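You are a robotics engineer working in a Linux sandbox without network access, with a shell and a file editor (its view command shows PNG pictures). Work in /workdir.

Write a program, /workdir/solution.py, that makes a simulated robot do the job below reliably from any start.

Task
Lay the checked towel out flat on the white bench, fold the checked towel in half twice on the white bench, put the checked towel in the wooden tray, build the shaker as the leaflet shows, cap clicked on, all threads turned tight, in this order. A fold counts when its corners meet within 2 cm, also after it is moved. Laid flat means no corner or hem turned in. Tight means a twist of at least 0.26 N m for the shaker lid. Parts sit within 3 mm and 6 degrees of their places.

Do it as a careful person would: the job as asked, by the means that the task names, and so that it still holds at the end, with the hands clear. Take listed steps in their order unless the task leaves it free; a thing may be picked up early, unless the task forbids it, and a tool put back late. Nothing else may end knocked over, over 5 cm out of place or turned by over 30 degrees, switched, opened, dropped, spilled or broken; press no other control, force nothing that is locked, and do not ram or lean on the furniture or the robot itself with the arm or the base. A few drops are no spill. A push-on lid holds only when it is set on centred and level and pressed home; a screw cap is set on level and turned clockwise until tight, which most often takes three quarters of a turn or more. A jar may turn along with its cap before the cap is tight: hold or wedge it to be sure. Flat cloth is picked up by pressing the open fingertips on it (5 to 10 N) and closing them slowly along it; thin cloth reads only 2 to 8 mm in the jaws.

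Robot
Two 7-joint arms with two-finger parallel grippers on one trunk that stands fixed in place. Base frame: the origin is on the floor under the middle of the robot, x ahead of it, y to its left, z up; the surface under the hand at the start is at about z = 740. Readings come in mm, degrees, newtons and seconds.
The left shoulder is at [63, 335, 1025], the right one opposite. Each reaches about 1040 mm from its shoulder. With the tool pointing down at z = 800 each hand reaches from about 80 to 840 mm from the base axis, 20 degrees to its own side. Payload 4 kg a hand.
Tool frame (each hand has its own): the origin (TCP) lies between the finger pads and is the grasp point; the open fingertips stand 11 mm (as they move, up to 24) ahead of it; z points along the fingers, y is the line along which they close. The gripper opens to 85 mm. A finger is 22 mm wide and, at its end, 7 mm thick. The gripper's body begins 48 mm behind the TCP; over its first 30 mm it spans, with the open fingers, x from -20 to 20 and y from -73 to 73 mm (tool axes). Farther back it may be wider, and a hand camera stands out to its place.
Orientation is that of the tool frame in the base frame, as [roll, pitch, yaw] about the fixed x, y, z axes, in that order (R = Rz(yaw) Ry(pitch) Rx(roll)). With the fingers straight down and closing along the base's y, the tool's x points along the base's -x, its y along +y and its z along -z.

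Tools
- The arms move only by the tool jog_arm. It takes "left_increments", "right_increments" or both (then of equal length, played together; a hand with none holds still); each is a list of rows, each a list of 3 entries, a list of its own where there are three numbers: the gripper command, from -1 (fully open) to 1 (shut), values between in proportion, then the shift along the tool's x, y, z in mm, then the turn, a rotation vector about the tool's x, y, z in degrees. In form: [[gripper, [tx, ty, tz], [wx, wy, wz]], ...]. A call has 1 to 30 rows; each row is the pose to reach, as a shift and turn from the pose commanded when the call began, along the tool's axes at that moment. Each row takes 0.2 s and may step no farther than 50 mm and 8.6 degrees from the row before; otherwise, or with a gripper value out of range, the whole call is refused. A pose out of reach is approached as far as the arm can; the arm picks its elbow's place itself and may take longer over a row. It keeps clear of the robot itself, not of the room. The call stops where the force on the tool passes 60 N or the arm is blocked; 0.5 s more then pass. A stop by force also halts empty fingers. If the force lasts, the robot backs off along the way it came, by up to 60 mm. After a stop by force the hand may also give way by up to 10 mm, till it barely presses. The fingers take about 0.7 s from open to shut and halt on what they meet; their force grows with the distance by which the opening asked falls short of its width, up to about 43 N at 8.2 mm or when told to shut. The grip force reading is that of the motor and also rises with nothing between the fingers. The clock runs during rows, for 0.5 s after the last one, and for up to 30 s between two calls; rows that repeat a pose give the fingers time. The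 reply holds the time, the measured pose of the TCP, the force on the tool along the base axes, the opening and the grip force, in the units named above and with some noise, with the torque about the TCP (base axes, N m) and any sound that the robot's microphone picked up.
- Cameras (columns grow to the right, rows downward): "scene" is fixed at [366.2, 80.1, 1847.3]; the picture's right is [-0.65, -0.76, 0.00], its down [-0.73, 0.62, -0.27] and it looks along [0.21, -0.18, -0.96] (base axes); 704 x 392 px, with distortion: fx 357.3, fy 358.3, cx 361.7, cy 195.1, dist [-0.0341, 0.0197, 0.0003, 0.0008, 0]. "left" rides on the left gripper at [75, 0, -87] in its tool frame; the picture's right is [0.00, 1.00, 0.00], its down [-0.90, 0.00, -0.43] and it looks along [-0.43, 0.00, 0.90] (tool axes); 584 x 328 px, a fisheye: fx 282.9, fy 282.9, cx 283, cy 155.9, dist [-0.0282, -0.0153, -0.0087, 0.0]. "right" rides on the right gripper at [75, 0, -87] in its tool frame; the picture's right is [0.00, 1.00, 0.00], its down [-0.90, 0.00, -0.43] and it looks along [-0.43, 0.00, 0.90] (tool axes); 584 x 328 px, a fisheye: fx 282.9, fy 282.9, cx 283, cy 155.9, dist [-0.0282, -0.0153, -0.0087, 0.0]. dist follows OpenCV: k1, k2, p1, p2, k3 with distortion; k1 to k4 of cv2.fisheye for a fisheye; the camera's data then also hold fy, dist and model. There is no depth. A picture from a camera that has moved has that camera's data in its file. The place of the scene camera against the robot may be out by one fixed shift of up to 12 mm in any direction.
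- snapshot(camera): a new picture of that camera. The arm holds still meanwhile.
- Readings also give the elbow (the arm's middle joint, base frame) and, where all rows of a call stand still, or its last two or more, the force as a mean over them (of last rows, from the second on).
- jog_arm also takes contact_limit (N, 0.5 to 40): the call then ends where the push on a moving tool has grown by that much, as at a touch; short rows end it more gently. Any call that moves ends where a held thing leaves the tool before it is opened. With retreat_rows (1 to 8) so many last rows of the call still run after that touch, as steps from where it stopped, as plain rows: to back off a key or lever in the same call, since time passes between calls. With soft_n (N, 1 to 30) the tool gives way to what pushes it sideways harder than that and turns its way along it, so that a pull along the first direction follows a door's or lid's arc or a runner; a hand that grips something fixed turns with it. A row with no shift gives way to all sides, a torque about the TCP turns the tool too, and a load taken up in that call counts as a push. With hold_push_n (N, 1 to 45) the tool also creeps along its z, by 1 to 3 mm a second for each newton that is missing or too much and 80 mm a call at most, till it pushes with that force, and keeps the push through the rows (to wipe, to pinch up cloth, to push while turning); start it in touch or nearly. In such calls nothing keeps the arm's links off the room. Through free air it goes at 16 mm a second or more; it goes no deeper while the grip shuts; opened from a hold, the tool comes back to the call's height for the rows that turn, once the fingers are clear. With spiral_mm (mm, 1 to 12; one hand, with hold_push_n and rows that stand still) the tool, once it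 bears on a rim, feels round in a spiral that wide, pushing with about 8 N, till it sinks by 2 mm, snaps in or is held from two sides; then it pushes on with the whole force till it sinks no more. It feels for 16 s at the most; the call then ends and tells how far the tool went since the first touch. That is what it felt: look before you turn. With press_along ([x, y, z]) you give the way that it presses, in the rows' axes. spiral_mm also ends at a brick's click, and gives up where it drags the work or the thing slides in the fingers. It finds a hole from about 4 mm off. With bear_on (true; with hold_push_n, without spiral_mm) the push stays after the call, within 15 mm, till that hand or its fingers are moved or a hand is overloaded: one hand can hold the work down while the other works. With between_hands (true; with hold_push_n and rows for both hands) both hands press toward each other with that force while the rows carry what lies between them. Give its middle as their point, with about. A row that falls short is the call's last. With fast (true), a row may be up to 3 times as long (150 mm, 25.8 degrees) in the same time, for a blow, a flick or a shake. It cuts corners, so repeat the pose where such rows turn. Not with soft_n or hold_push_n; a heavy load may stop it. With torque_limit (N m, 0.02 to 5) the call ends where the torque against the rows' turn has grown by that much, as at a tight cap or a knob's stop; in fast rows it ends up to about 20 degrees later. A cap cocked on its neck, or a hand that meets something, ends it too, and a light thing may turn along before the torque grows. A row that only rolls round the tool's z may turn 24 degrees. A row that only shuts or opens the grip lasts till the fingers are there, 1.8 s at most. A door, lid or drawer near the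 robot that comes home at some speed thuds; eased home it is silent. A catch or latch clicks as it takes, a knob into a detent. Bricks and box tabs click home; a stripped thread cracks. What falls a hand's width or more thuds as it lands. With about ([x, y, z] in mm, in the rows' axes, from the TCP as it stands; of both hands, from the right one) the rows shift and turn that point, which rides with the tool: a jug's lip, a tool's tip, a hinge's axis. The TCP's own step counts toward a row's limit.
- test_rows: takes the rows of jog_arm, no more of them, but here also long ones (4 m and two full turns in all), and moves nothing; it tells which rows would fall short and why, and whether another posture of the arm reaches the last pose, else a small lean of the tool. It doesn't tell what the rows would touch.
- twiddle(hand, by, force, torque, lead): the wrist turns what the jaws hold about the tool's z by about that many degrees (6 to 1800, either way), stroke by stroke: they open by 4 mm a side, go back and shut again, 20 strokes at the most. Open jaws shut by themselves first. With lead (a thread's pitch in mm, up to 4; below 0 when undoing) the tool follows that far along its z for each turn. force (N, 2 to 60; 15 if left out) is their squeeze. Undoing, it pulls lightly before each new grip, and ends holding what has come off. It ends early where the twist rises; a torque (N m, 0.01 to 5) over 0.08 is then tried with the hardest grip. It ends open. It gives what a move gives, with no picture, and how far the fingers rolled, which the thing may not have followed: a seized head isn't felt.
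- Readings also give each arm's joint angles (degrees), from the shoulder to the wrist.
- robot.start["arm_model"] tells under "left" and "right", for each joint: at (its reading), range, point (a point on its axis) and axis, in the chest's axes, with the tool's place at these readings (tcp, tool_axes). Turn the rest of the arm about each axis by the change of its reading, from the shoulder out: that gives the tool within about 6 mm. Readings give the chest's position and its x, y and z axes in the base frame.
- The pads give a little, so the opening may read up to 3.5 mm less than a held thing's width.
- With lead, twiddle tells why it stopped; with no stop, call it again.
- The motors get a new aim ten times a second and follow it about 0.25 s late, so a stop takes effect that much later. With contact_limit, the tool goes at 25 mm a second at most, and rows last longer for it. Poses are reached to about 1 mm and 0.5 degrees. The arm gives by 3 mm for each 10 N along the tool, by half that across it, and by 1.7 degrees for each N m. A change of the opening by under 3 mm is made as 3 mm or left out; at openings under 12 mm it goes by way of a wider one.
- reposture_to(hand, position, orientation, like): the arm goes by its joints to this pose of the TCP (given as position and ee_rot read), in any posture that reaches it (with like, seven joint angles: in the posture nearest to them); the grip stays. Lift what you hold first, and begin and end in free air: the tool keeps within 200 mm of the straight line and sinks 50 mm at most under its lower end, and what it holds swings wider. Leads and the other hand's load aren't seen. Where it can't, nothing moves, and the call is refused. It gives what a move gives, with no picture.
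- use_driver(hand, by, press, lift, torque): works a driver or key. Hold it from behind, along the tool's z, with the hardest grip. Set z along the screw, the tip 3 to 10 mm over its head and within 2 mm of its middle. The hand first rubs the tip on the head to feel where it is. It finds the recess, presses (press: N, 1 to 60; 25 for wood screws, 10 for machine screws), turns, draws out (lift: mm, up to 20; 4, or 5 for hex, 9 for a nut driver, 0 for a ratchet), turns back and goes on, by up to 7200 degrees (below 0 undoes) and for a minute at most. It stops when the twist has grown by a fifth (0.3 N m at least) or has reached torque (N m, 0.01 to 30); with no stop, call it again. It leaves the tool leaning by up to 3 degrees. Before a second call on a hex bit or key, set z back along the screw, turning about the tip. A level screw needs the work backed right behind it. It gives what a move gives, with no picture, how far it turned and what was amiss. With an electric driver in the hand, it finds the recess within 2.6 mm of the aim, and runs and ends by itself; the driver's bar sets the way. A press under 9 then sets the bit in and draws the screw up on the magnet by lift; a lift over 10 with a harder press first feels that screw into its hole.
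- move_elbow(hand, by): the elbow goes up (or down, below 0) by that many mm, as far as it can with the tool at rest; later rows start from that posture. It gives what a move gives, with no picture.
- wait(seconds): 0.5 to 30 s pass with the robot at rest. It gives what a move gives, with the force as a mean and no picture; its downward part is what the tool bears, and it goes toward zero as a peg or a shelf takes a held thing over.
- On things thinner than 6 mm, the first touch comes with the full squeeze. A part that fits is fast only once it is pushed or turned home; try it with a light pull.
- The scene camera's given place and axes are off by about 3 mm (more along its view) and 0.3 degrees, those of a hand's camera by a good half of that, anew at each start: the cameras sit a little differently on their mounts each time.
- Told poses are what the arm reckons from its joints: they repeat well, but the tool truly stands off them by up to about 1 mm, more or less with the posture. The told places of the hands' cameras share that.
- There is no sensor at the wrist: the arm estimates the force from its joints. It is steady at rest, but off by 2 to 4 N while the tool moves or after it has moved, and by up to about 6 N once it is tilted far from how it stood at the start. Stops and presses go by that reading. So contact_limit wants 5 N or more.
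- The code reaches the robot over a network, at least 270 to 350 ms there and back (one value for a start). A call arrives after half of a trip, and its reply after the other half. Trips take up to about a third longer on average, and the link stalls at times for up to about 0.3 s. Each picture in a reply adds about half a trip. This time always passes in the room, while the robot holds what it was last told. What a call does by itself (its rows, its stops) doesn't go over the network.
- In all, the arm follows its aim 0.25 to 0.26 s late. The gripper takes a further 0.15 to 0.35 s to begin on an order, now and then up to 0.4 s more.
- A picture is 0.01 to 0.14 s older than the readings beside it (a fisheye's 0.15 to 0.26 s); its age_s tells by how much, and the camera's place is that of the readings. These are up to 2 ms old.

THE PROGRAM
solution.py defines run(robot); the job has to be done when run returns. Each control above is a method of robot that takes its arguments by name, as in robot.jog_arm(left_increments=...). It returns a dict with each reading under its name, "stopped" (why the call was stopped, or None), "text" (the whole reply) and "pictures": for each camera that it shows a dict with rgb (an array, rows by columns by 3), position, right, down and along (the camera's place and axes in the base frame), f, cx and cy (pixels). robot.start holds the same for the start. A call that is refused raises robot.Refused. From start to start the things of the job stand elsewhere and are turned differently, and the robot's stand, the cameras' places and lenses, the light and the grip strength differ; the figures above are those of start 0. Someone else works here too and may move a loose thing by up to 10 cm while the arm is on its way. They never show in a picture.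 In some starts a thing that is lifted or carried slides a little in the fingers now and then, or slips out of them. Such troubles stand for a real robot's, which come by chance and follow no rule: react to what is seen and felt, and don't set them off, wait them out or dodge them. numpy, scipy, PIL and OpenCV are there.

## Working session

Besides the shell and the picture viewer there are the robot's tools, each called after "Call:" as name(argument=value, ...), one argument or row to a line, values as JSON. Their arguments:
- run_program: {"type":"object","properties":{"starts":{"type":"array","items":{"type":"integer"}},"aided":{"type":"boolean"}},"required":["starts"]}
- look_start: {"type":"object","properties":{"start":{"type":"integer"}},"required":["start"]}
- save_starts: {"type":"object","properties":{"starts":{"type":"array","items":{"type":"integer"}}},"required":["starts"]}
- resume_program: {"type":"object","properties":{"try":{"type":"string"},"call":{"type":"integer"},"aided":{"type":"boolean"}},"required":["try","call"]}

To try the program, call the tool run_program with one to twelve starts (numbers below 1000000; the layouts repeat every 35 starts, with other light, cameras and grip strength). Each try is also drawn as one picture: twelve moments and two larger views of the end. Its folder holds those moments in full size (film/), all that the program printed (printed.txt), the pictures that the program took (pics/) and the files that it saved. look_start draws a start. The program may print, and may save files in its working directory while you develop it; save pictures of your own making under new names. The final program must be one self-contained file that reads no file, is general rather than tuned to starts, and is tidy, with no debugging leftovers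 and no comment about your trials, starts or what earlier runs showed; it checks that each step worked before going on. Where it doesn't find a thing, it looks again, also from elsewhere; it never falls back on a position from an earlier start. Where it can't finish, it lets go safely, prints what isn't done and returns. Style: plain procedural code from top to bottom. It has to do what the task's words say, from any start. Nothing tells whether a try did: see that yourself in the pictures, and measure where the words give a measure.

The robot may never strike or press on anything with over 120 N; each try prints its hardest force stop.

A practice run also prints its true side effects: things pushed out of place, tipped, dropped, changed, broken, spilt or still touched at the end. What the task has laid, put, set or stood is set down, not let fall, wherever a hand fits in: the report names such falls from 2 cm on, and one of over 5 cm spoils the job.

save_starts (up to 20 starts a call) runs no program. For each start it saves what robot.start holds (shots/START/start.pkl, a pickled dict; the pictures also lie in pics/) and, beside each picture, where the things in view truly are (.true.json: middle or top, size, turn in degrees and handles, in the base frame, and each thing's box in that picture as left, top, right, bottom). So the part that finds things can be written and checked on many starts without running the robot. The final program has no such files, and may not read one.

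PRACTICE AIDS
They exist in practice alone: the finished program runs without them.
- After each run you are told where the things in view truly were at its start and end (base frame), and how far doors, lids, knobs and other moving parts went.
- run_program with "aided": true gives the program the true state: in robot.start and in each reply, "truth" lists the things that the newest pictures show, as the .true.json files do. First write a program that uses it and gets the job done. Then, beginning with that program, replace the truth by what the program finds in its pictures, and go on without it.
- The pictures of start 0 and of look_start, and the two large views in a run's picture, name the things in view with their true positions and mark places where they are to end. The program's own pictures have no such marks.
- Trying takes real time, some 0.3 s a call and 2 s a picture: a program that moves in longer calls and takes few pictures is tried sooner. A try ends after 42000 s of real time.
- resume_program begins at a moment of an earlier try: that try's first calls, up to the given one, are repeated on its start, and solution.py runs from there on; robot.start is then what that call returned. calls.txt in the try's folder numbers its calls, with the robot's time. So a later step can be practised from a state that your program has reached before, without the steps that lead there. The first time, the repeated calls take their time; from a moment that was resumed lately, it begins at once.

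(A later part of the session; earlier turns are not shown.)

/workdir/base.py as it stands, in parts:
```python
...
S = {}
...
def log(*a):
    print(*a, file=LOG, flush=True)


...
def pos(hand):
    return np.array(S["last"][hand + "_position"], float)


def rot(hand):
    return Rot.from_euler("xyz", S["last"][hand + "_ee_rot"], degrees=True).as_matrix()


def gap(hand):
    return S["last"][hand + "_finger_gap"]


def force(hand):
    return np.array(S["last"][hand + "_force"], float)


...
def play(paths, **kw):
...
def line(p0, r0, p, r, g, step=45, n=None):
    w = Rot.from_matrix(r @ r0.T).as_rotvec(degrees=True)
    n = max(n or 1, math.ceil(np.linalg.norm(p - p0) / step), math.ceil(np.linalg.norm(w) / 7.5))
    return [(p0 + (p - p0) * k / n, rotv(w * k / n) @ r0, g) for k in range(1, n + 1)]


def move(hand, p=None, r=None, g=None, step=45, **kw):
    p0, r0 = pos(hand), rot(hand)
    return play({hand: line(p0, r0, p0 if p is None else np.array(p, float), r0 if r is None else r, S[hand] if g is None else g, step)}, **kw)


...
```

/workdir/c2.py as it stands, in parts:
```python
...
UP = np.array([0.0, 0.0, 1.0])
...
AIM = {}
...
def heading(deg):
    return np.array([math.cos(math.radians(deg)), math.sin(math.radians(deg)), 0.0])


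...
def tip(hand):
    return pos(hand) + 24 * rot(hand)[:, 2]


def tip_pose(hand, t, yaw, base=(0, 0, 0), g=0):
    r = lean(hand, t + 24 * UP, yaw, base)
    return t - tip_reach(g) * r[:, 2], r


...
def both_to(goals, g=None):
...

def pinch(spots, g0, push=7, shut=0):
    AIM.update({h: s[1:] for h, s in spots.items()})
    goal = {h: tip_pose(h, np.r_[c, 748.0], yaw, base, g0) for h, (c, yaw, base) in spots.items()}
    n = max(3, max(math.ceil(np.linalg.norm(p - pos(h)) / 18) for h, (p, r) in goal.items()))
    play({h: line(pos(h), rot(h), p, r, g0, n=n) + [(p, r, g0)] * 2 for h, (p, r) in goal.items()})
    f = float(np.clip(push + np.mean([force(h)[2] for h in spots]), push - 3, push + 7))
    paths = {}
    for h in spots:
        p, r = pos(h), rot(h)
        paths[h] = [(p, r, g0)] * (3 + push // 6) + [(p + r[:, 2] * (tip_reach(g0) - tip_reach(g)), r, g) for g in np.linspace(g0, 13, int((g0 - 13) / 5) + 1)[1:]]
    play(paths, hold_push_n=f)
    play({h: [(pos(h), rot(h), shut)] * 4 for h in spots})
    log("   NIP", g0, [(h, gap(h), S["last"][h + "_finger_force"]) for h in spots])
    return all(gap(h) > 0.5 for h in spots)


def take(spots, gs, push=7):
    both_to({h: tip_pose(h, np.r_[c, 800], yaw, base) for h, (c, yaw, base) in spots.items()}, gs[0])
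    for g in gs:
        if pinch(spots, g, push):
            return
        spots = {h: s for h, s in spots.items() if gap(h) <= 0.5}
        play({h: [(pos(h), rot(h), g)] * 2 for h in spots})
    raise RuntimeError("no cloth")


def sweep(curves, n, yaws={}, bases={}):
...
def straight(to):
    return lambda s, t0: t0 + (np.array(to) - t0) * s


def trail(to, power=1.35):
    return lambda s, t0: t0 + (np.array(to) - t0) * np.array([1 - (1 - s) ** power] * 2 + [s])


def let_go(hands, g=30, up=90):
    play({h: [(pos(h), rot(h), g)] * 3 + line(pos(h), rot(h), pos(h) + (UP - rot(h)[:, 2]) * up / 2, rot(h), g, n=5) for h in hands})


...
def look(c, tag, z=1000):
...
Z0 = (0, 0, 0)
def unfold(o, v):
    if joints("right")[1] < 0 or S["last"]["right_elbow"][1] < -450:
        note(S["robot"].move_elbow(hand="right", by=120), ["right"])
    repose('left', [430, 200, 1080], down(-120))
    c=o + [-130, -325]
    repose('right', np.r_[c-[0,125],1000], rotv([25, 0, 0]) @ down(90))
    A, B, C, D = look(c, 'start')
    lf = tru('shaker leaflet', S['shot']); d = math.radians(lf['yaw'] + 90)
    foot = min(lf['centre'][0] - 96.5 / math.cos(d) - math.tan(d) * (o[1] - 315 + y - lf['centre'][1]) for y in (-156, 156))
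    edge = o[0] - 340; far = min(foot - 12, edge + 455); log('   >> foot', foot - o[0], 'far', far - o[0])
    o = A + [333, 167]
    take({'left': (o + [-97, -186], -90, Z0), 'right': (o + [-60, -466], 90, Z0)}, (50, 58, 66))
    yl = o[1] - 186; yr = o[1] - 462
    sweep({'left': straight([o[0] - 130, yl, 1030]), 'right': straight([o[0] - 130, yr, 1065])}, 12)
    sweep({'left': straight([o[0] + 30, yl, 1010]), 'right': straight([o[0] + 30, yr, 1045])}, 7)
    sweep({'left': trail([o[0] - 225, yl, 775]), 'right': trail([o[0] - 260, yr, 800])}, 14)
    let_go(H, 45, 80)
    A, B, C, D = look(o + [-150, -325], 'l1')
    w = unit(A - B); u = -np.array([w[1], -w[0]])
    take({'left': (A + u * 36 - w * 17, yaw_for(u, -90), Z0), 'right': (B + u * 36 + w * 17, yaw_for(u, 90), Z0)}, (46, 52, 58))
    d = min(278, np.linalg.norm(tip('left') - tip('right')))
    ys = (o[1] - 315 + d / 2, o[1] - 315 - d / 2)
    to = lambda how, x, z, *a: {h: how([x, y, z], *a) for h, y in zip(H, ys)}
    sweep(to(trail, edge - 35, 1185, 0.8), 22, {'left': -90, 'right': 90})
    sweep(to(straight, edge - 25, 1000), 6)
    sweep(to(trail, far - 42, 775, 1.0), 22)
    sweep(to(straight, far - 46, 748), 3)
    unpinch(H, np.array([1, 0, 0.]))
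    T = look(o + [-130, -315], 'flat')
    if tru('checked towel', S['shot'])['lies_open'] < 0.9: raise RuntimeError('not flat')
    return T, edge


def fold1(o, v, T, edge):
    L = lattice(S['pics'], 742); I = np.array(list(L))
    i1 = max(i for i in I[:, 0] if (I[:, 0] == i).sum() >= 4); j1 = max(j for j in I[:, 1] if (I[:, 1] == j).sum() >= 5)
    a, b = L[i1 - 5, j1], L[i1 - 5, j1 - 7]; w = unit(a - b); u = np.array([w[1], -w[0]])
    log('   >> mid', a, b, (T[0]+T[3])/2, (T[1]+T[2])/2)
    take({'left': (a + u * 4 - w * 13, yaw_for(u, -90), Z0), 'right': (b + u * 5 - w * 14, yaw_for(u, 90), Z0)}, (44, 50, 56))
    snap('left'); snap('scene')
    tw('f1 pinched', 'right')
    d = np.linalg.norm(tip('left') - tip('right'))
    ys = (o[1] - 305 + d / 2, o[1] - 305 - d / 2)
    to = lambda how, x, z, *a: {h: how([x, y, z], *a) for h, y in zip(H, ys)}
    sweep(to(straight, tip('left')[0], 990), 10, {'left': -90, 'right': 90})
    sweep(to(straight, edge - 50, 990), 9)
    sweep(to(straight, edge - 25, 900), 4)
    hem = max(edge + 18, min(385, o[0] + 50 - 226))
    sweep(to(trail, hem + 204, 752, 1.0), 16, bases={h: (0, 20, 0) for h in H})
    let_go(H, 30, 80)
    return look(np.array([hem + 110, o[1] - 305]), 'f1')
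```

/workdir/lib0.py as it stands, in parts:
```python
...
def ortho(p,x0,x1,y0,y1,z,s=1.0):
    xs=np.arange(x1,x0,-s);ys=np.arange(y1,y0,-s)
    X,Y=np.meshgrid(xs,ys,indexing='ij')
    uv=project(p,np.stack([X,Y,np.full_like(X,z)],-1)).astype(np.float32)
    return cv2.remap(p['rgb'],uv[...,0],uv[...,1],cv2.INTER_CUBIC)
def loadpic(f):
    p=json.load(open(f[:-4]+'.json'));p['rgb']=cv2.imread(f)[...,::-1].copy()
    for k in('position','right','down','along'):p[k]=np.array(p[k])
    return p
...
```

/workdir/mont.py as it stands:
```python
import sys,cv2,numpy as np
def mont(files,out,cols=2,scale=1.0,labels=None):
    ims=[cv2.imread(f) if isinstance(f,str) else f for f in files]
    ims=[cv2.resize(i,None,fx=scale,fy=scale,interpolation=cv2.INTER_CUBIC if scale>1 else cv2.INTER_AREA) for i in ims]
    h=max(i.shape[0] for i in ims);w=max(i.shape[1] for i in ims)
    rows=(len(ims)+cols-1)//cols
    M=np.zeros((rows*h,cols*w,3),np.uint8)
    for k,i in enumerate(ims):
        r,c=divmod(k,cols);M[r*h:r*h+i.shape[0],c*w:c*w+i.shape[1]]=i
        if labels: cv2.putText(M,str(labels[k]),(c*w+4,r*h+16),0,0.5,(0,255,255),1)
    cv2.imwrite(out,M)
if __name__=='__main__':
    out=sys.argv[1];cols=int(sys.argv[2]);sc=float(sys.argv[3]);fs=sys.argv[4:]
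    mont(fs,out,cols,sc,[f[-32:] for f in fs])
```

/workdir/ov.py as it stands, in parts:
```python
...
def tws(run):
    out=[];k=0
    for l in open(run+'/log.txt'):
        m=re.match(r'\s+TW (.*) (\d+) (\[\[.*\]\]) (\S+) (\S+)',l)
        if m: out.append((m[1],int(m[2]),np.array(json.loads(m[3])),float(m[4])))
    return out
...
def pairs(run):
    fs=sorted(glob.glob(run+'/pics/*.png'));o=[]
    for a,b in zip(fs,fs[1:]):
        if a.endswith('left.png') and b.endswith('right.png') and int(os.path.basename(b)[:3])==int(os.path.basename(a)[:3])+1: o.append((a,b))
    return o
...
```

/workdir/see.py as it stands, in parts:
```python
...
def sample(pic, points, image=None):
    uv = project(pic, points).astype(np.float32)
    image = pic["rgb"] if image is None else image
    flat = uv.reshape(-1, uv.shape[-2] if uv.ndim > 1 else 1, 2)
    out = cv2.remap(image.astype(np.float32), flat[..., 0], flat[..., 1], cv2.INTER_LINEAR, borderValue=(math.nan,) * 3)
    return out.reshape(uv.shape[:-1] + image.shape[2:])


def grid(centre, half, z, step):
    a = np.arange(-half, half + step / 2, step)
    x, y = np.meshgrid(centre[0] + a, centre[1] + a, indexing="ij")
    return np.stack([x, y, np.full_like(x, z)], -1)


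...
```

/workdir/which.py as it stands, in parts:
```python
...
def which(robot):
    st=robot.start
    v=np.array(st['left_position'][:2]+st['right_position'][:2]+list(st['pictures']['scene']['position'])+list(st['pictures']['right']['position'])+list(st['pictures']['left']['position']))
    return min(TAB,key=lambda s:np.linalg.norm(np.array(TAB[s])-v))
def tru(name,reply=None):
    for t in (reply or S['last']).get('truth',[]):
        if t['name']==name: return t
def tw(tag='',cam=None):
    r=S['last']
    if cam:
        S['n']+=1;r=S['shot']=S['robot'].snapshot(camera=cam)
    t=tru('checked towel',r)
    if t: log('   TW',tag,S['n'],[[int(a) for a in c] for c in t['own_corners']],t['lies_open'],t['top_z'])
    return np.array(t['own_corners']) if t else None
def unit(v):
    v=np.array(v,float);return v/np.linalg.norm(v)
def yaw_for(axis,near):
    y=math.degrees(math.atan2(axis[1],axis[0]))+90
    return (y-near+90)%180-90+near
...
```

```bash
cd /workdir; cat sm.py; cat ov.py; cat lg.sh
```

```text
import sys,re,json,numpy as np,itertools
for run in sys.argv[1:]:
    print('==',run)
    for l in open(run+'/log.txt'):
        m=re.match(r'\s+TW (.*) (\d+) (\[\[.*\]\]) (\S+) (\S+)',l)
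        if m and m[1] not in('start',):
            T=np.array(json.loads(m[3]));d=lambda i,j:'%d,%d'%tuple((T[i]-T[j])[:2])
            if m[1] in('l1','flat'): print('  ',m[1],m[4],end=';')
            elif m[1] in('f1 pinched',): pass
            elif m[1] in ('f1','f2 pinched'): print('\n   ',m[1],m[2],'A-D',d(0,3),'B-C',d(1,2),'A-B',d(0,1),'D-C',d(3,2),end='')
            else: print('\n   ',m[1],m[2],'A-D',d(0,3),'B-C',d(1,2),'A-B',d(0,1),'D-C',d(3,2),'max %d'%max(np.linalg.norm(a-b) for a,b in itertools.combinations(T,2)),'top',m[5],end='')
        elif 'NIP' in l: print(' ',re.sub(r"[\[\]'(),]|eft|ight",'',l.strip()),end=';')
        elif re.search('stopped|short|meet|Refus|Error',l): print('\n    !!',l.strip()[-130:],end='')
    print()
import sys,glob,cv2,re,json,numpy as np,os
from lib0 import *
from mont import mont
def tws(run):
    out=[];k=0
    for l in open(run+'/log.txt'):
        m=re.match(r'\s+TW (.*) (\d+) (\[\[.*\]\]) (\S+) (\S+)',l)
        if m: out.append((m[1],int(m[2]),np.array(json.loads(m[3])),float(m[4])))
    return out
def both(fl,fr,x0,x1,y0,y1,s,z=742):
    a=ortho(loadpic(fl),x0,x1,y0,y1,z,s);b=ortho(loadpic(fr),x0,x1,y0,y1,z,s)
    h=a.shape[1]//2
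    a[:,h:]=b[:,h:]
    return a[...,::-1].copy()
def pairs(run):
    fs=sorted(glob.glob(run+'/pics/*.png'));o=[]
    for a,b in zip(fs,fs[1:]):
        if a.endswith('left.png') and b.endswith('right.png') and int(os.path.basename(b)[:3])==int(os.path.basename(a)[:3])+1: o.append((a,b))
    return o
if __name__=='__main__':
    tag=sys.argv[1];ims=[];lab=[]
    for run in sys.argv[2:]:
        T=[t for t in tws(run) if t[0] in('start','l1','flat','f1')]
        for t,(a,b) in zip(T,pairs(run)):
            if t[0]!=tag: continue
            c=t[2].mean(0);s=1.2
            x1=c[0]+280;y1=c[1]+220
            im=both(a,b,c[0]-280,x1,c[1]-220,y1,s)
            for n,p in zip('ABCD',t[2]):
                q=(int((y1-p[1])/s),int((x1-p[0])/s));cv2.circle(im,q,4,(0,0,255),1);cv2.putText(im,n,(q[0]+5,q[1]),0,0.5,(0,0,255),1)
            ims.append(im);lab.append(run[-9:]+' %.2f'%t[3])
    mont(ims,'/tmp/m.png',3,1.0,lab)
#!/bin/bash
# compact log view
sed -E 's/ M \[[^]]*\]//; s/ q \[[^]]*\]//; s/ el \[[^]]*\]//; s/stopped in row.*changed by.*/CONTACT/; s/ w[0-9]+ / /; s/, /,/g' $1/log.txt | grep -v '^repose' | grep -v '>> CONTACT' | grep -v ' snap ' | grep -v '>> hardest' | grep -v '>> stops so far' | cut -c1-${2:-200}
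```

```bash
cd /workdir && cat lib0.py && cat t13.py && ls runs | tail -30 && ls runs/018_start7/pics && python sm.py runs/018_start7
```

```text
import numpy as np,cv2,json,pickle
def project(p,X):
    X=np.asarray(X,float);d=X-np.asarray(p['position'])
    x=d@np.asarray(p['right']);y=d@np.asarray(p['down']);z=d@np.asarray(p['along'])
    k=p['dist']
    if p['model']=='fisheye':
        r=np.hypot(x,y)+1e-9;t=np.arctan2(r,z);td=t*(1+k[0]*t**2+k[1]*t**4+k[2]*t**6+k[3]*t**8)
        td=np.where(t>1.35,9,td)
        u=td*x/r;v=td*y/r
    else:
        a=x/z;b=y/z;r2=a*a+b*b;s=1+k[0]*r2+k[1]*r2**2+k[4]*r2**3
        u=a*s+2*k[2]*a*b+k[3]*(r2+2*a*a);v=b*s+k[2]*(r2+2*b*b)+2*k[3]*a*b
    return np.stack([p['cx']+p['f']*u,p['cy']+p['fy']*v],-1)
def ortho(p,x0,x1,y0,y1,z,s=1.0):
    xs=np.arange(x1,x0,-s);ys=np.arange(y1,y0,-s)
    X,Y=np.meshgrid(xs,ys,indexing='ij')
    uv=project(p,np.stack([X,Y,np.full_like(X,z)],-1)).astype(np.float32)
    return cv2.remap(p['rgb'],uv[...,0],uv[...,1],cv2.INTER_CUBIC)
def loadpic(f):
    p=json.load(open(f[:-4]+'.json'));p['rgb']=cv2.imread(f)[...,::-1].copy()
    for k in('position','right','down','along'):p[k]=np.array(p[k])
    return p
def truth(s):
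    T={}
    for c in ('left','right','scene'):
        for t in json.load(open(f'/workdir/shots/{s}/pics/000_{c}.true.json'))['things']: T[t['name']]=t
    return T
def g_(tag):
    log('   GG',tag,'t %.1f'%(S['last']['t']-S.get('tt',0)),[(gap(h),S['last'][h+'_finger_force']) for h in H]);S['tt']=S['last']['t']
def rows(gs,**kw):
    play({h:[(pos(h),rot(h),g) for g in gs] for h in H},**kw)
def main(robot):
    s=which(robot)
    o=np.array(tru('white bench')['top'][:2])
    if s==0:
        for g0 in (13,13,13,13,20,20,20,20,30,30,30,85,85,8,8,8):
            rows([g0]*2);g_('open %d'%g0)
            rows([0]);g_('shut')
            rows([0]);g_('again')
        return
    if joints("right")[1] < 0 or S["last"]["right_elbow"][1] < -450:
        note(S["robot"].move_elbow(hand="right", by=120), ["right"])
    repose('left', [430, 200, 1080], down(-120))
    repose('right', np.r_[o+[-130,-450],950], down(90))
    spots={'left':(o+[-270,-200],-90,Z0),'right':(o+[-60,-466],90,Z0)}
    for k in range(5):
        both_to({h: tip_pose(h, np.r_[c, 770], yaw, base) for h, (c, yaw, base) in spots.items()}, 46)
        goal = {h: tip_pose(h, np.r_[c, 748.0], yaw, base, 46) for h, (c, yaw, base) in spots.items()}
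        play({h: line(pos(h), rot(h), p, r, 46, n=2) + [(p, r, 46)] * 2 for h, (p, r) in goal.items()})
        end={1:13,9:22,24:13,12:22}[s]
        seq=[46]*4+list(np.linspace(46,end,7)[1:])+([0,0,0] if s in(24,12) else [])
        play({h:[(pos(h)+rot(h)[:,2]*(tip_reach(46)-tip_reach(g)),rot(h),g) for g in seq] for h in H},hold_push_n=7);g_('pushed')
        rows([0]);g_('shut')
        rows([0]);g_('again')
        play({h:[(pos(h)+UP*3,rot(h),0)]*2 for h in H});g_('up 3')
        rows([5]);g_('to 5')
        rows([0]);g_('shut')
        play({h:[(pos(h)-UP*3,rot(h),0)]*2 for h in H})
        rows([13,20,27,34,40,46,46],hold_push_n=6)
013_start27
013_start48
013_start9
014_start0
014_start1
014_start2
014_start20
014_start24
014_start27
014_start9
015_start20
016_start20
017_start0
018_start0
018_start1
018_start11
018_start12
018_start16
018_start2
018_start20
018_start24
018_start27
018_start5
018_start7
018_start9
019_start0
019_start1
019_start12
019_start24
019_start9
000_left.json
000_left.png
000_right.json
000_right.png
000_scene.json
000_scene.png
005_left.json
005_left.png
006_right.json
006_right.png
021_left.json
021_left.png
022_right.json
022_right.png
042_left.json
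042_left.png
043_right.json
043_right.png
051_left.json
051_left.png
052_scene.json
052_scene.png
053_right.json
053_right.png
062_left.json
062_left.png
063_right.json
063_right.png
072_left.json
072_left.png
073_right.json
073_right.png
076_left.json
076_left.png
077_right.json
077_right.png
080_scene.json
080_scene.png
085_left.json
085_left.png
086_right.json
086_right.png
087_scene.json
087_scene.png
096_left.json
096_left.png
098_left.json
098_left.png
101_scene.json
101_scene.png
104_left.json
104_left.png
== runs/018_start7
  NIP 50 l 3.6 11.2 r 4.0 8.1;   l1 0.59;  NIP 46 l 2.5 15.6 r 2.9 8.1;   flat 0.99;  NIP 44 l 2.9 8.0 r 2.9 6.8;
    f1 45 A-D -2,5 B-C 0,5 A-B 2,315 D-C 4,315  NIP 56 l 6.5 8.2;
    f2 pinched 53 A-D -1,5 B-C -4,3 A-B 7,310 D-C 4,308
    f2 up 56 A-D 11,31 B-C -6,6 A-B -34,96 D-C -51,71 max 109 top 960.0
    f2 laid 59 A-D 20,31 B-C 53,-4 A-B -34,89 D-C -1,54 max 95 top 798.0
    f2 64 A-D 20,32 B-C 54,-3 A-B -35,89 D-C -1,54 max 95 top 788.0  NIP scoop 2.5;
    t pinched 72 A-D 19,30 B-C 56,1 A-B -37,88 D-C 0,59 max 95 top 785.0
    t up 74 A-D 23,24 B-C 48,-14 A-B -32,104 D-C -7,66 max 108 top 961.0
    t hang 77 A-D 14,38 B-C 52,-14 A-B -43,95 D-C -5,43 max 104 top 892.0
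    stowed 80 A-D 9,34 B-C 43,-24 A-B -63,52 D-C -29,-6 max 81 top 787.0
```

```bash
cd /workdir && python - <<'E'
from ov import *
r='runs/018_start7/pics/'
T=tws('runs/018_start7')
for t in T: print(t[0],t[2].tolist())
c=[t for t in T if t[0]=='f1'][0][2].mean(0)
ims=[]
for a,b in (('062_left','063_right'),('085_left','086_right')):
    for f in (a,b):
        ims.append(ortho(loadpic(r+f+'.png'),c[0]-80,c[0]+320,c[1]-220,c[1]+220,742,1.0)[...,::-1].copy())
for f in ('077_right','080_scene'):
    ims.append(cv2.resize(cv2.imread(r+f+'.png'),(440,400)))
mont(ims,'/tmp/m.png',3,1.0,['f1 L','f1 R','f2 L','f2 R','up','laid'])
E
```

```text
start [[347, 43, 744], [586, -129, 743], [723, -298, 741], [488, -103, 742]]
l1 [[638, 61, 742], [656, -250, 741], [459, -313, 758], [479, -92, 741]]
flat [[767, 48, 741], [778, -261, 741], [325, -266, 741], [324, 48, 741]]
f1 pinched [[760, 47, 747], [760, -264, 741], [348, -266, 741], [350, 49, 741]]
f1 [[382, 72, 741], [380, -243, 741], [380, -248, 742], [384, 67, 743]]
f2 pinched [[402, 69, 741], [395, -241, 741], [399, -244, 742], [403, 64, 743]]
f2 up [[486, -15, 741], [520, -111, 741], [526, -117, 741], [475, -46, 741]]
f2 laid [[503, -95, 741], [537, -184, 741], [484, -180, 745], [483, -126, 741]]
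f2 [[503, -95, 741], [538, -184, 741], [484, -181, 743], [483, -127, 741]]
t pinched [[502, -96, 741], [539, -184, 741], [483, -185, 741], [483, -126, 741]]
t up [[547, -67, 741], [579, -171, 741], [531, -157, 741], [524, -91, 741]]
t hang [[539, 87, 741], [582, -8, 741], [530, 6, 741], [525, 49, 743]]
stowed [[545, 97, 741], [608, 45, 741], [565, 69, 757], [536, 63, 741]]
```

View /tmp/m.png

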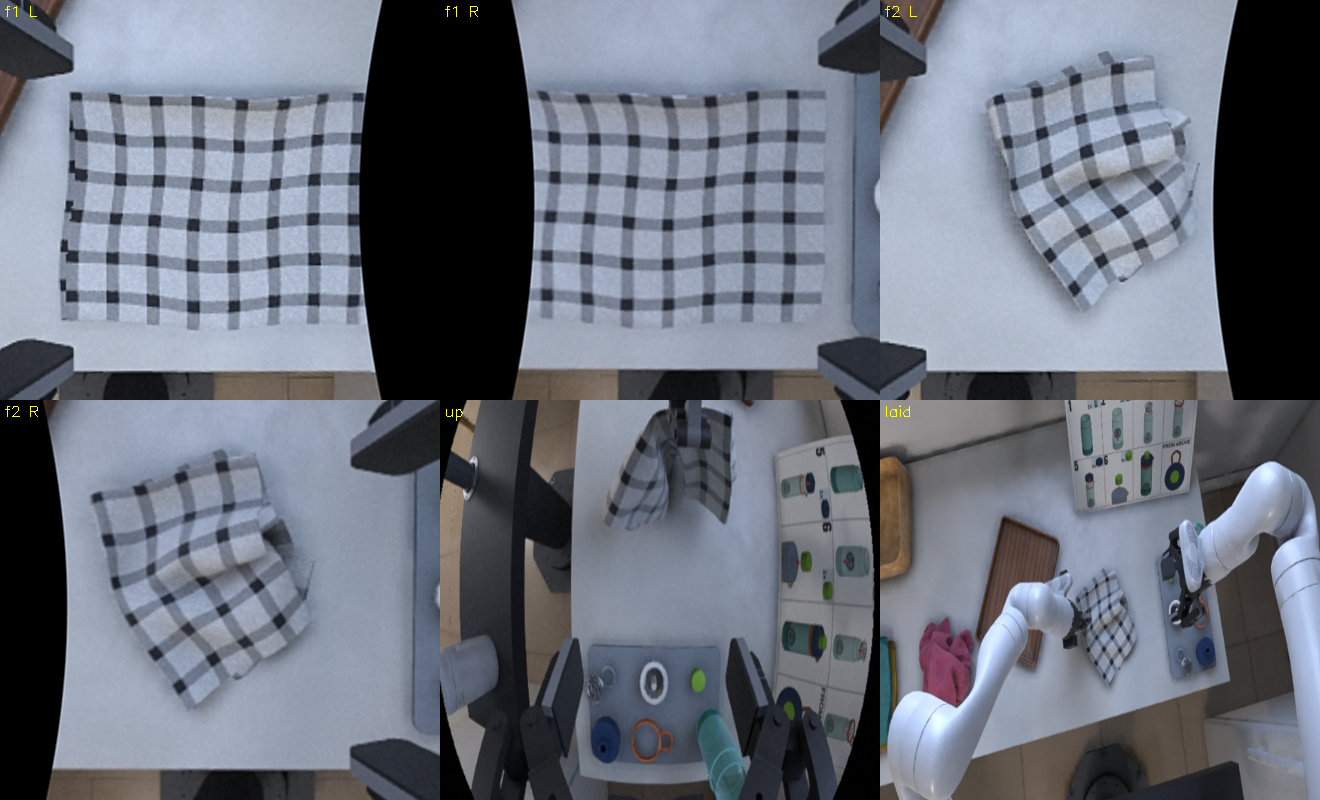

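```bash
cd /workdir && cat >> see.py <<'E'


def disc(mm, step=2.0):
    n = int(mm / step) | 1
    return cv2.getStructuringElement(cv2.MORPH_ELLIPSE, (n, n))


def towel_mask(pics, centre, z, half=300):
    points = grid(centre, half, z, 2.0)
    stripes = np.zeros(points.shape[:2], np.uint8)
    for pic in pics:
        rgb = sample(pic, points)
        seen = np.isfinite(rgb[..., 0])
        rgb = cv2.GaussianBlur(np.nan_to_num(rgb), (0, 0), 0.8)
        grey = rgb.mean(-1)
        white = np.median(rgb[seen & (grey > np.percentile(grey[seen], 60))], 0)
        tint = np.ptp(rgb / white, axis=-1)
        paper = cv2.morphologyEx(grey, cv2.MORPH_CLOSE, disc(26))
        stripes |= (grey < 0.82 * paper) & (paper > 0.6 * white.mean()) & (tint < 0.12) & (cv2.erode(seen.astype(np.uint8), disc(10)) > 0)
    stripes = cv2.morphologyEx(stripes, cv2.MORPH_OPEN, disc(6))
    mask = cv2.morphologyEx(cv2.morphologyEx(stripes, cv2.MORPH_CLOSE, disc(44)), cv2.MORPH_OPEN, disc(30))
    count, labels = cv2.connectedComponents(mask)
    near = np.linalg.norm(points[..., :2] - centre[:2], axis=-1) < 150
    best = max(range(1, count), key=lambda k: (near & (labels == k)).sum(), default=-1)
    mask = (cv2.dilate((labels == best).astype(np.uint8), disc(26)) & cv2.morphologyEx(stripes, cv2.MORPH_CLOSE, disc(44))) > 0
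    return mask, points


def far_edge(mask, points, length=157):
    rim = np.array([points[np.flatnonzero(mask[:, j])[-1], j, :2] for j in range(mask.shape[1]) if mask[:, j].any()])
    best = None
    for a in np.radians(np.arange(-40, 41, 2)):
        u, w = np.array([math.cos(a), math.sin(a)]), np.array([-math.sin(a), math.cos(a)])
        for c in np.arange((rim @ u).max() - 40, (rim @ u).max(), 2):
            on = abs(rim @ u - c) < 5
            score = np.sum(np.maximum(0, 1 - (rim @ u - c) ** 2 / 36))
            if on.any() and (best is None or score > best[0]):
                best = score, u, w, c, (rim @ w)[on].max()
    _, u, w, c, left = best
    return u * c + w * (left - length / 2), u
E
cat > /tmp/tv.py <<'E'
import sys,math;sys.path.insert(0,'/workdir')
from ov import *
exec(open('/workdir/see.py').read())
ims=[];lab=[]
for run in sys.argv[2:]:
    T=[t for t in tws(run) if t[0] in('start','l1','flat','f1','f2','f3')]
    for t,(a,b) in zip([t for t in tws(run)],[]): pass
    P=pairs(run)
    # choose by index
    a,b=P[int(sys.argv[1])]
    pl,pr=loadpic(a),loadpic(b)
    c=(pl['position']+pr['position'])[:2]/2
    m,pts=towel_mask([pl,pr],c,750)
    im=np.nan_to_num(sample(pl,pts)).astype(np.uint8)[...,::-1].copy()
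    cs,_=cv2.findContours(m.astype(np.uint8),cv2.RETR_EXTERNAL,cv2.CHAIN_APPROX_NONE);cv2.drawContours(im,cs,-1,(0,0,255),1)
    p,u=far_edge(m,pts);w=np.array([-u[1],u[0]])
    px=lambda q:(int((q[1]-pts[0,0,1])/2),int((q[0]-pts[0,0,0])/2))
    cv2.line(im,px(p+w*78),px(p-w*78),(0,255,0),1);cv2.circle(im,px(p),3,(0,255,0),-1)
    ims.append(im[::-1,::-1].copy());lab.append(run[-9:])
mont(ims,'/tmp/m.png',4,1.1,lab)
E
python /tmp/tv.py -1 runs/018_start{0,1,11,12,20,24,27,5,7,9,16}
```

```text
(no output)
```

View /tmp/m.png

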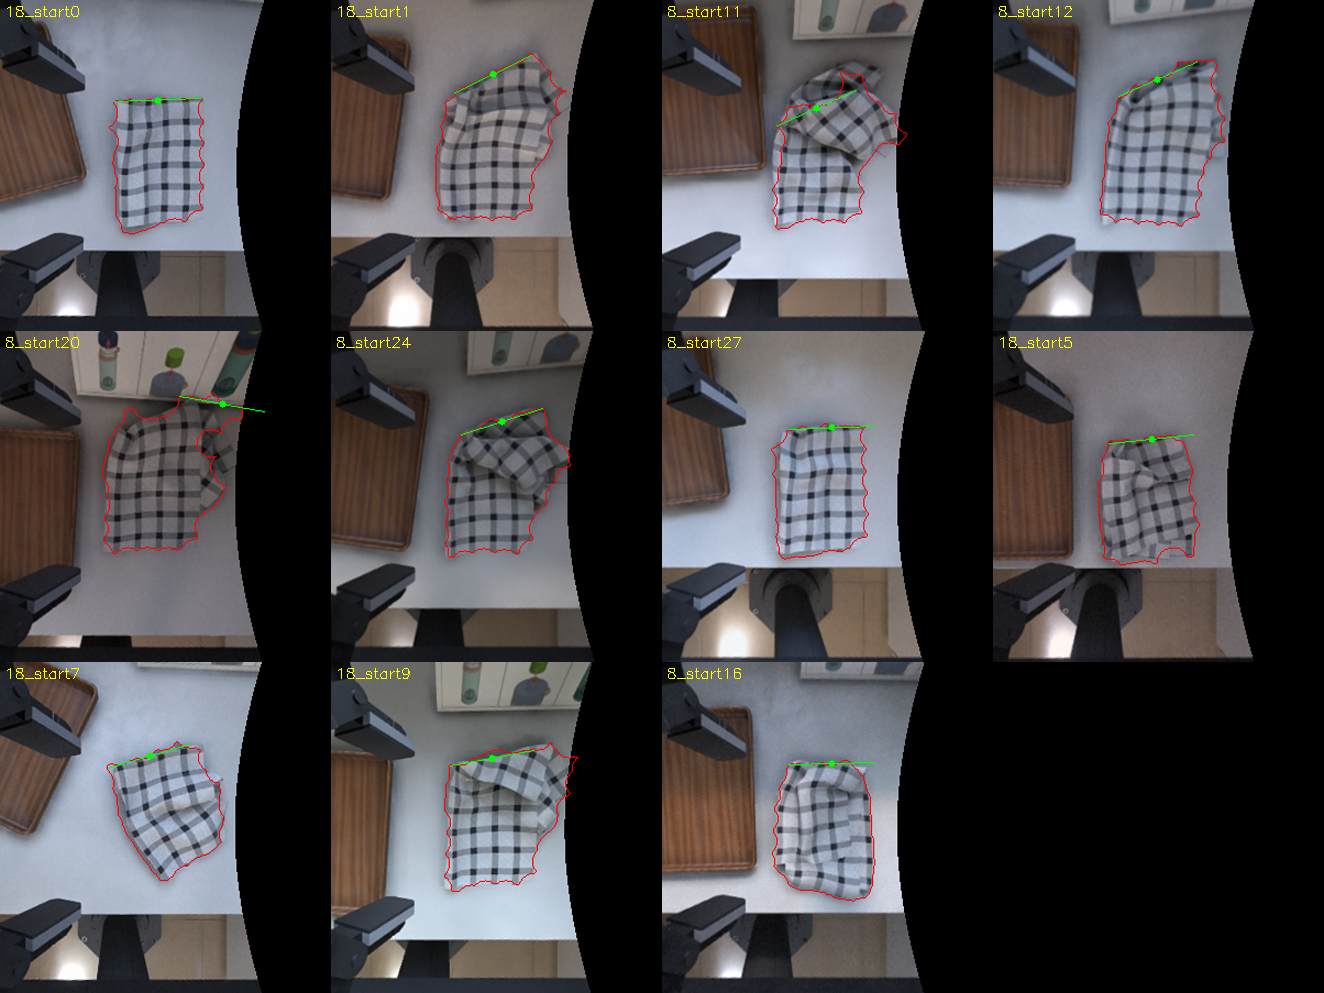

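```bash
cd /workdir && python - <<'E'
s=open('c2.py').read()
old=s[s.index("    play(paths, hold_push_n=f)\n    play({h: [(pos(h), rot(h), shut)]"):s.index("def take(")]
new='''    play(paths, hold_push_n=f)
    clamp(list(spots))
    log("   NIP", g0, [(h, gap(h), S["last"][h + "_finger_force"]) for h in spots])
    return all(gap(h) > 0.5 for h in spots)


def clamp(hands):
    play({h: [(pos(h), rot(h), 6), (pos(h) + 3 * UP, rot(h), 6), (pos(h) + 3 * UP, rot(h), 0), (pos(h) + 3 * UP, rot(h), 0)] for h in hands})
    for _ in range(3):
        weak = [h for h in hands if S["last"][h + "_finger_force"] < 25]
        if weak:
            log('   >> weak', [(gap(h), S["last"][h + "_finger_force"]) for h in weak])
            play({h: [(pos(h) + UP, rot(h), gap(h) + 4), (pos(h) + UP, rot(h), 0), (pos(h) + UP, rot(h), 0)] for h in weak})


'''
s=s.replace(old,new).replace("def pinch(spots, g0, push=7, shut=0)","def pinch(spots, g0, push=7)").replace("edge = o[0] - 340; far = min(foot - 12, edge + 455)","edge = o[0] - 350; far = min(foot - 12, edge + 465)")
s=s.replace("sweep(to(trail, edge - 35, 1185, 0.8)","sweep(to(trail, edge - 25, 1185, 0.8)").replace("sweep(to(straight, edge - 25, 1000), 6)","sweep(to(straight, edge - 20, 1000), 6)")
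s=s.replace("sweep(to(straight, edge - 50, 990), 9)","sweep(to(straight, edge - 40, 990), 9)").replace("sweep(to(straight, edge - 25, 900), 4)","sweep(to(straight, edge - 20, 900), 4)").replace("hem = max(edge + 18,","hem = max(edge + 28,")
open('c3.py','w').write(s)
E
cat > t14.py <<'E'
def fold2(o, v, T, edge):
    A, B, C, D = T
    G = T.mean(0); w = unit(A + D - B - C); u = np.array([w[1], -w[0]])
    Gin = G + u * (18 + max(abs((A - D) @ u), abs((B - C) @ u)) / 2)
    a = math.degrees(math.atan2(u[1], u[0]))
    if v['one']:
        move('right', np.r_[o + [-175, -450], 1050])
        hands = ('left',)
        take({'left': (G + u * (226 - v['one']), a, Z0)}, (v['g'], 70), v['push'])
    else:
        hands = H
        take({'left': (G + u * 204, a, Z0), 'right': (Gin, a + (180 if o[1] > 130 else 0), (0, -12, 0))}, (v['g'], 70), v['push'])
    tw('f2 pinched', 'left')
    d = np.linalg.norm(tip('left') - tip('right'))
    xs = (tip('left')[0], tip('left')[0] - d); y = G[1]
    to = lambda how, y, z, *a: {h: how([x, y, z], *a) for h, x in zip(hands, xs)}
    sweep(to(straight, y, v['z']), 9, {h: round(AIM[h][0] / 180) * 180 for h in hands})
    tw('f2 up', 'right')
    sweep(to(straight, y - 80, v['z']), 4)
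    sweep(to(trail, y + 75, 755), 15, bases={h: np.add(AIM[h][1], (-40, 0, 0)) for h in hands})
    let_go(hands, 30, 110)
    return look(np.array([G[0] + 150, y + 10]), 'f2')


def scoop(h, p, inward, yaw, g0, inset, thick=8, push=6):
    def at(g):
        t = np.r_[p + inward * (inset - g / 2), 748.0]
        tilt = min(12, math.degrees(math.asin(min(1, thick / (g + 7)))))
        AIM[h] = (yaw, np.cross(np.r_[inward, 0], UP) * tilt)
        return (*tip_pose(h, t, *AIM[h], g), g)
    both_to({h: (at(g0)[0] + 60 * UP, at(g0)[1])}, g0)
    play({h: line(pos(h), rot(h), *at(g0), n=3) + [at(g0)] * 2})
    f = float(np.clip(push + force(h)[2], 4, 14))
    play({h: [at(g0)] * 3 + [at(g) for g in np.linspace(g0, 13, int((g0 - 13) / 6) + 1)[1:]]}, hold_push_n=f)
    clamp([h])
    log('   NIP scoop', gap(h), S["last"][h + "_finger_force"])


def hang(o, v, tag):
    c = (S['pics'][0]['position'] + S['pics'][1]['position'])[:2] / 2
    p, u = far_edge(*towel_mask(S['pics'], c, 752))
    log('   >> far edge', p, u)
    move('right', np.r_[o + [-175, -480], 1050])
    if v['s'] == 'scoop':
        scoop('left', p, -u, yaw_for(u, -90), v['inset'] + 30, v['inset'])
    else:
        take({'left': (p - u * v['inset'], yaw_for(u, -90), Z0)}, (54, 62))
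    tw(tag + ' pinched', 'left')
    sweep({'left': straight(np.r_[tip('left')[:2] - [40, 0], 1000])}, 10, {'left': -90}, {'left': Z0})
    tw(tag + ' up', 'right')


def square(o, v, edge):
    hang(o, v, 'sq')
    y = o[1] - 305
    sweep({'left': straight([edge - 45, y, 1000])}, 9)
    sweep({'left': straight([edge - 25, y, 900])}, 4)
    hem = max(edge + 28, min(385, o[0] + 50 - 226))
    sweep({'left': trail([hem + 204, y, 757], 1.0)}, 16, bases={'left': (0, 25, 0)})
    let_go(['left'], 30, 90)
    return look(np.array([hem + 150, y]), 'f3')


def stow(o, v, edge):
    t = tru('linen tray', S['robot'].snapshot(camera='scene')) or tru('linen tray', S['robot'].start); S['n'] += 1
    hang(o, v, 't')
    d = heading(t['yaw'] + 90)[:2]; tc = np.array(t['top'][:2])
    back = (tc[0] - edge + 45) / d[0]
    sweep({'left': straight(np.r_[tc - d * back, 1000])}, 14, {'left': t['yaw']})
    sweep({'left': straight(np.r_[tc - d * (back - 15), 920])}, 4)
    sweep({'left': straight(np.r_[tc - d * 90, 880])}, int((back - 105) / 22) + 1)
    sweep({'left': trail(np.r_[tc + d * 98, 764], 1.0)}, 12, bases={'left': np.r_[-d[1], d[0], 0] * 20})
    let_go(['left'], 26, 200)
    log('   >> tray', t['top'], t['yaw'])
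    tw('stowed', 'left')
    t = tru('linen tray', S['shot']); log('   >> tray', t['top'], t['yaw'])


def main(robot):
    V = lambda one, g, push, z, s, inset: dict(one=one, g=g, push=push, z=z, s=s, inset=inset)
    v = {0: V(76, 56, 10, 935, 'scoop', 38), 1: V(76, 56, 10, 935, 'scoop', 50), 2: V(76, 56, 10, 935, 'top', 36), 9: V(50, 56, 10, 935, 'scoop', 38),
         24: V(50, 56, 10, 935, 'scoop', 28), 20: V(100, 56, 10, 935, 'scoop', 38), 27: V(100, 56, 10, 950, 'scoop', 50), 5: V(76, 46, 7, 960, 'scoop', 38),
         7: V(0, 44, 7, 935, 'scoop', 38), 11: V(0, 56, 10, 935, 'scoop', 38), 12: V(0, 66, 10, 935, 'top', 36), 16: V(0, 56, 7, 935, 'scoop', 50)}[which(robot)]
    o = np.array(tru('white bench')['top'][:2])
    T, edge = unfold(o, v)
    T = fold1(o, v, T, edge)
    T = fold2(o, v, T, edge)
    square(o, v, edge)
    stow(o, v, edge)
E
cat base.py which.py see.py c3.py t14.py > solution.py && python -c "import solution" && rm -f log.txt
```

```text
(no output)
```

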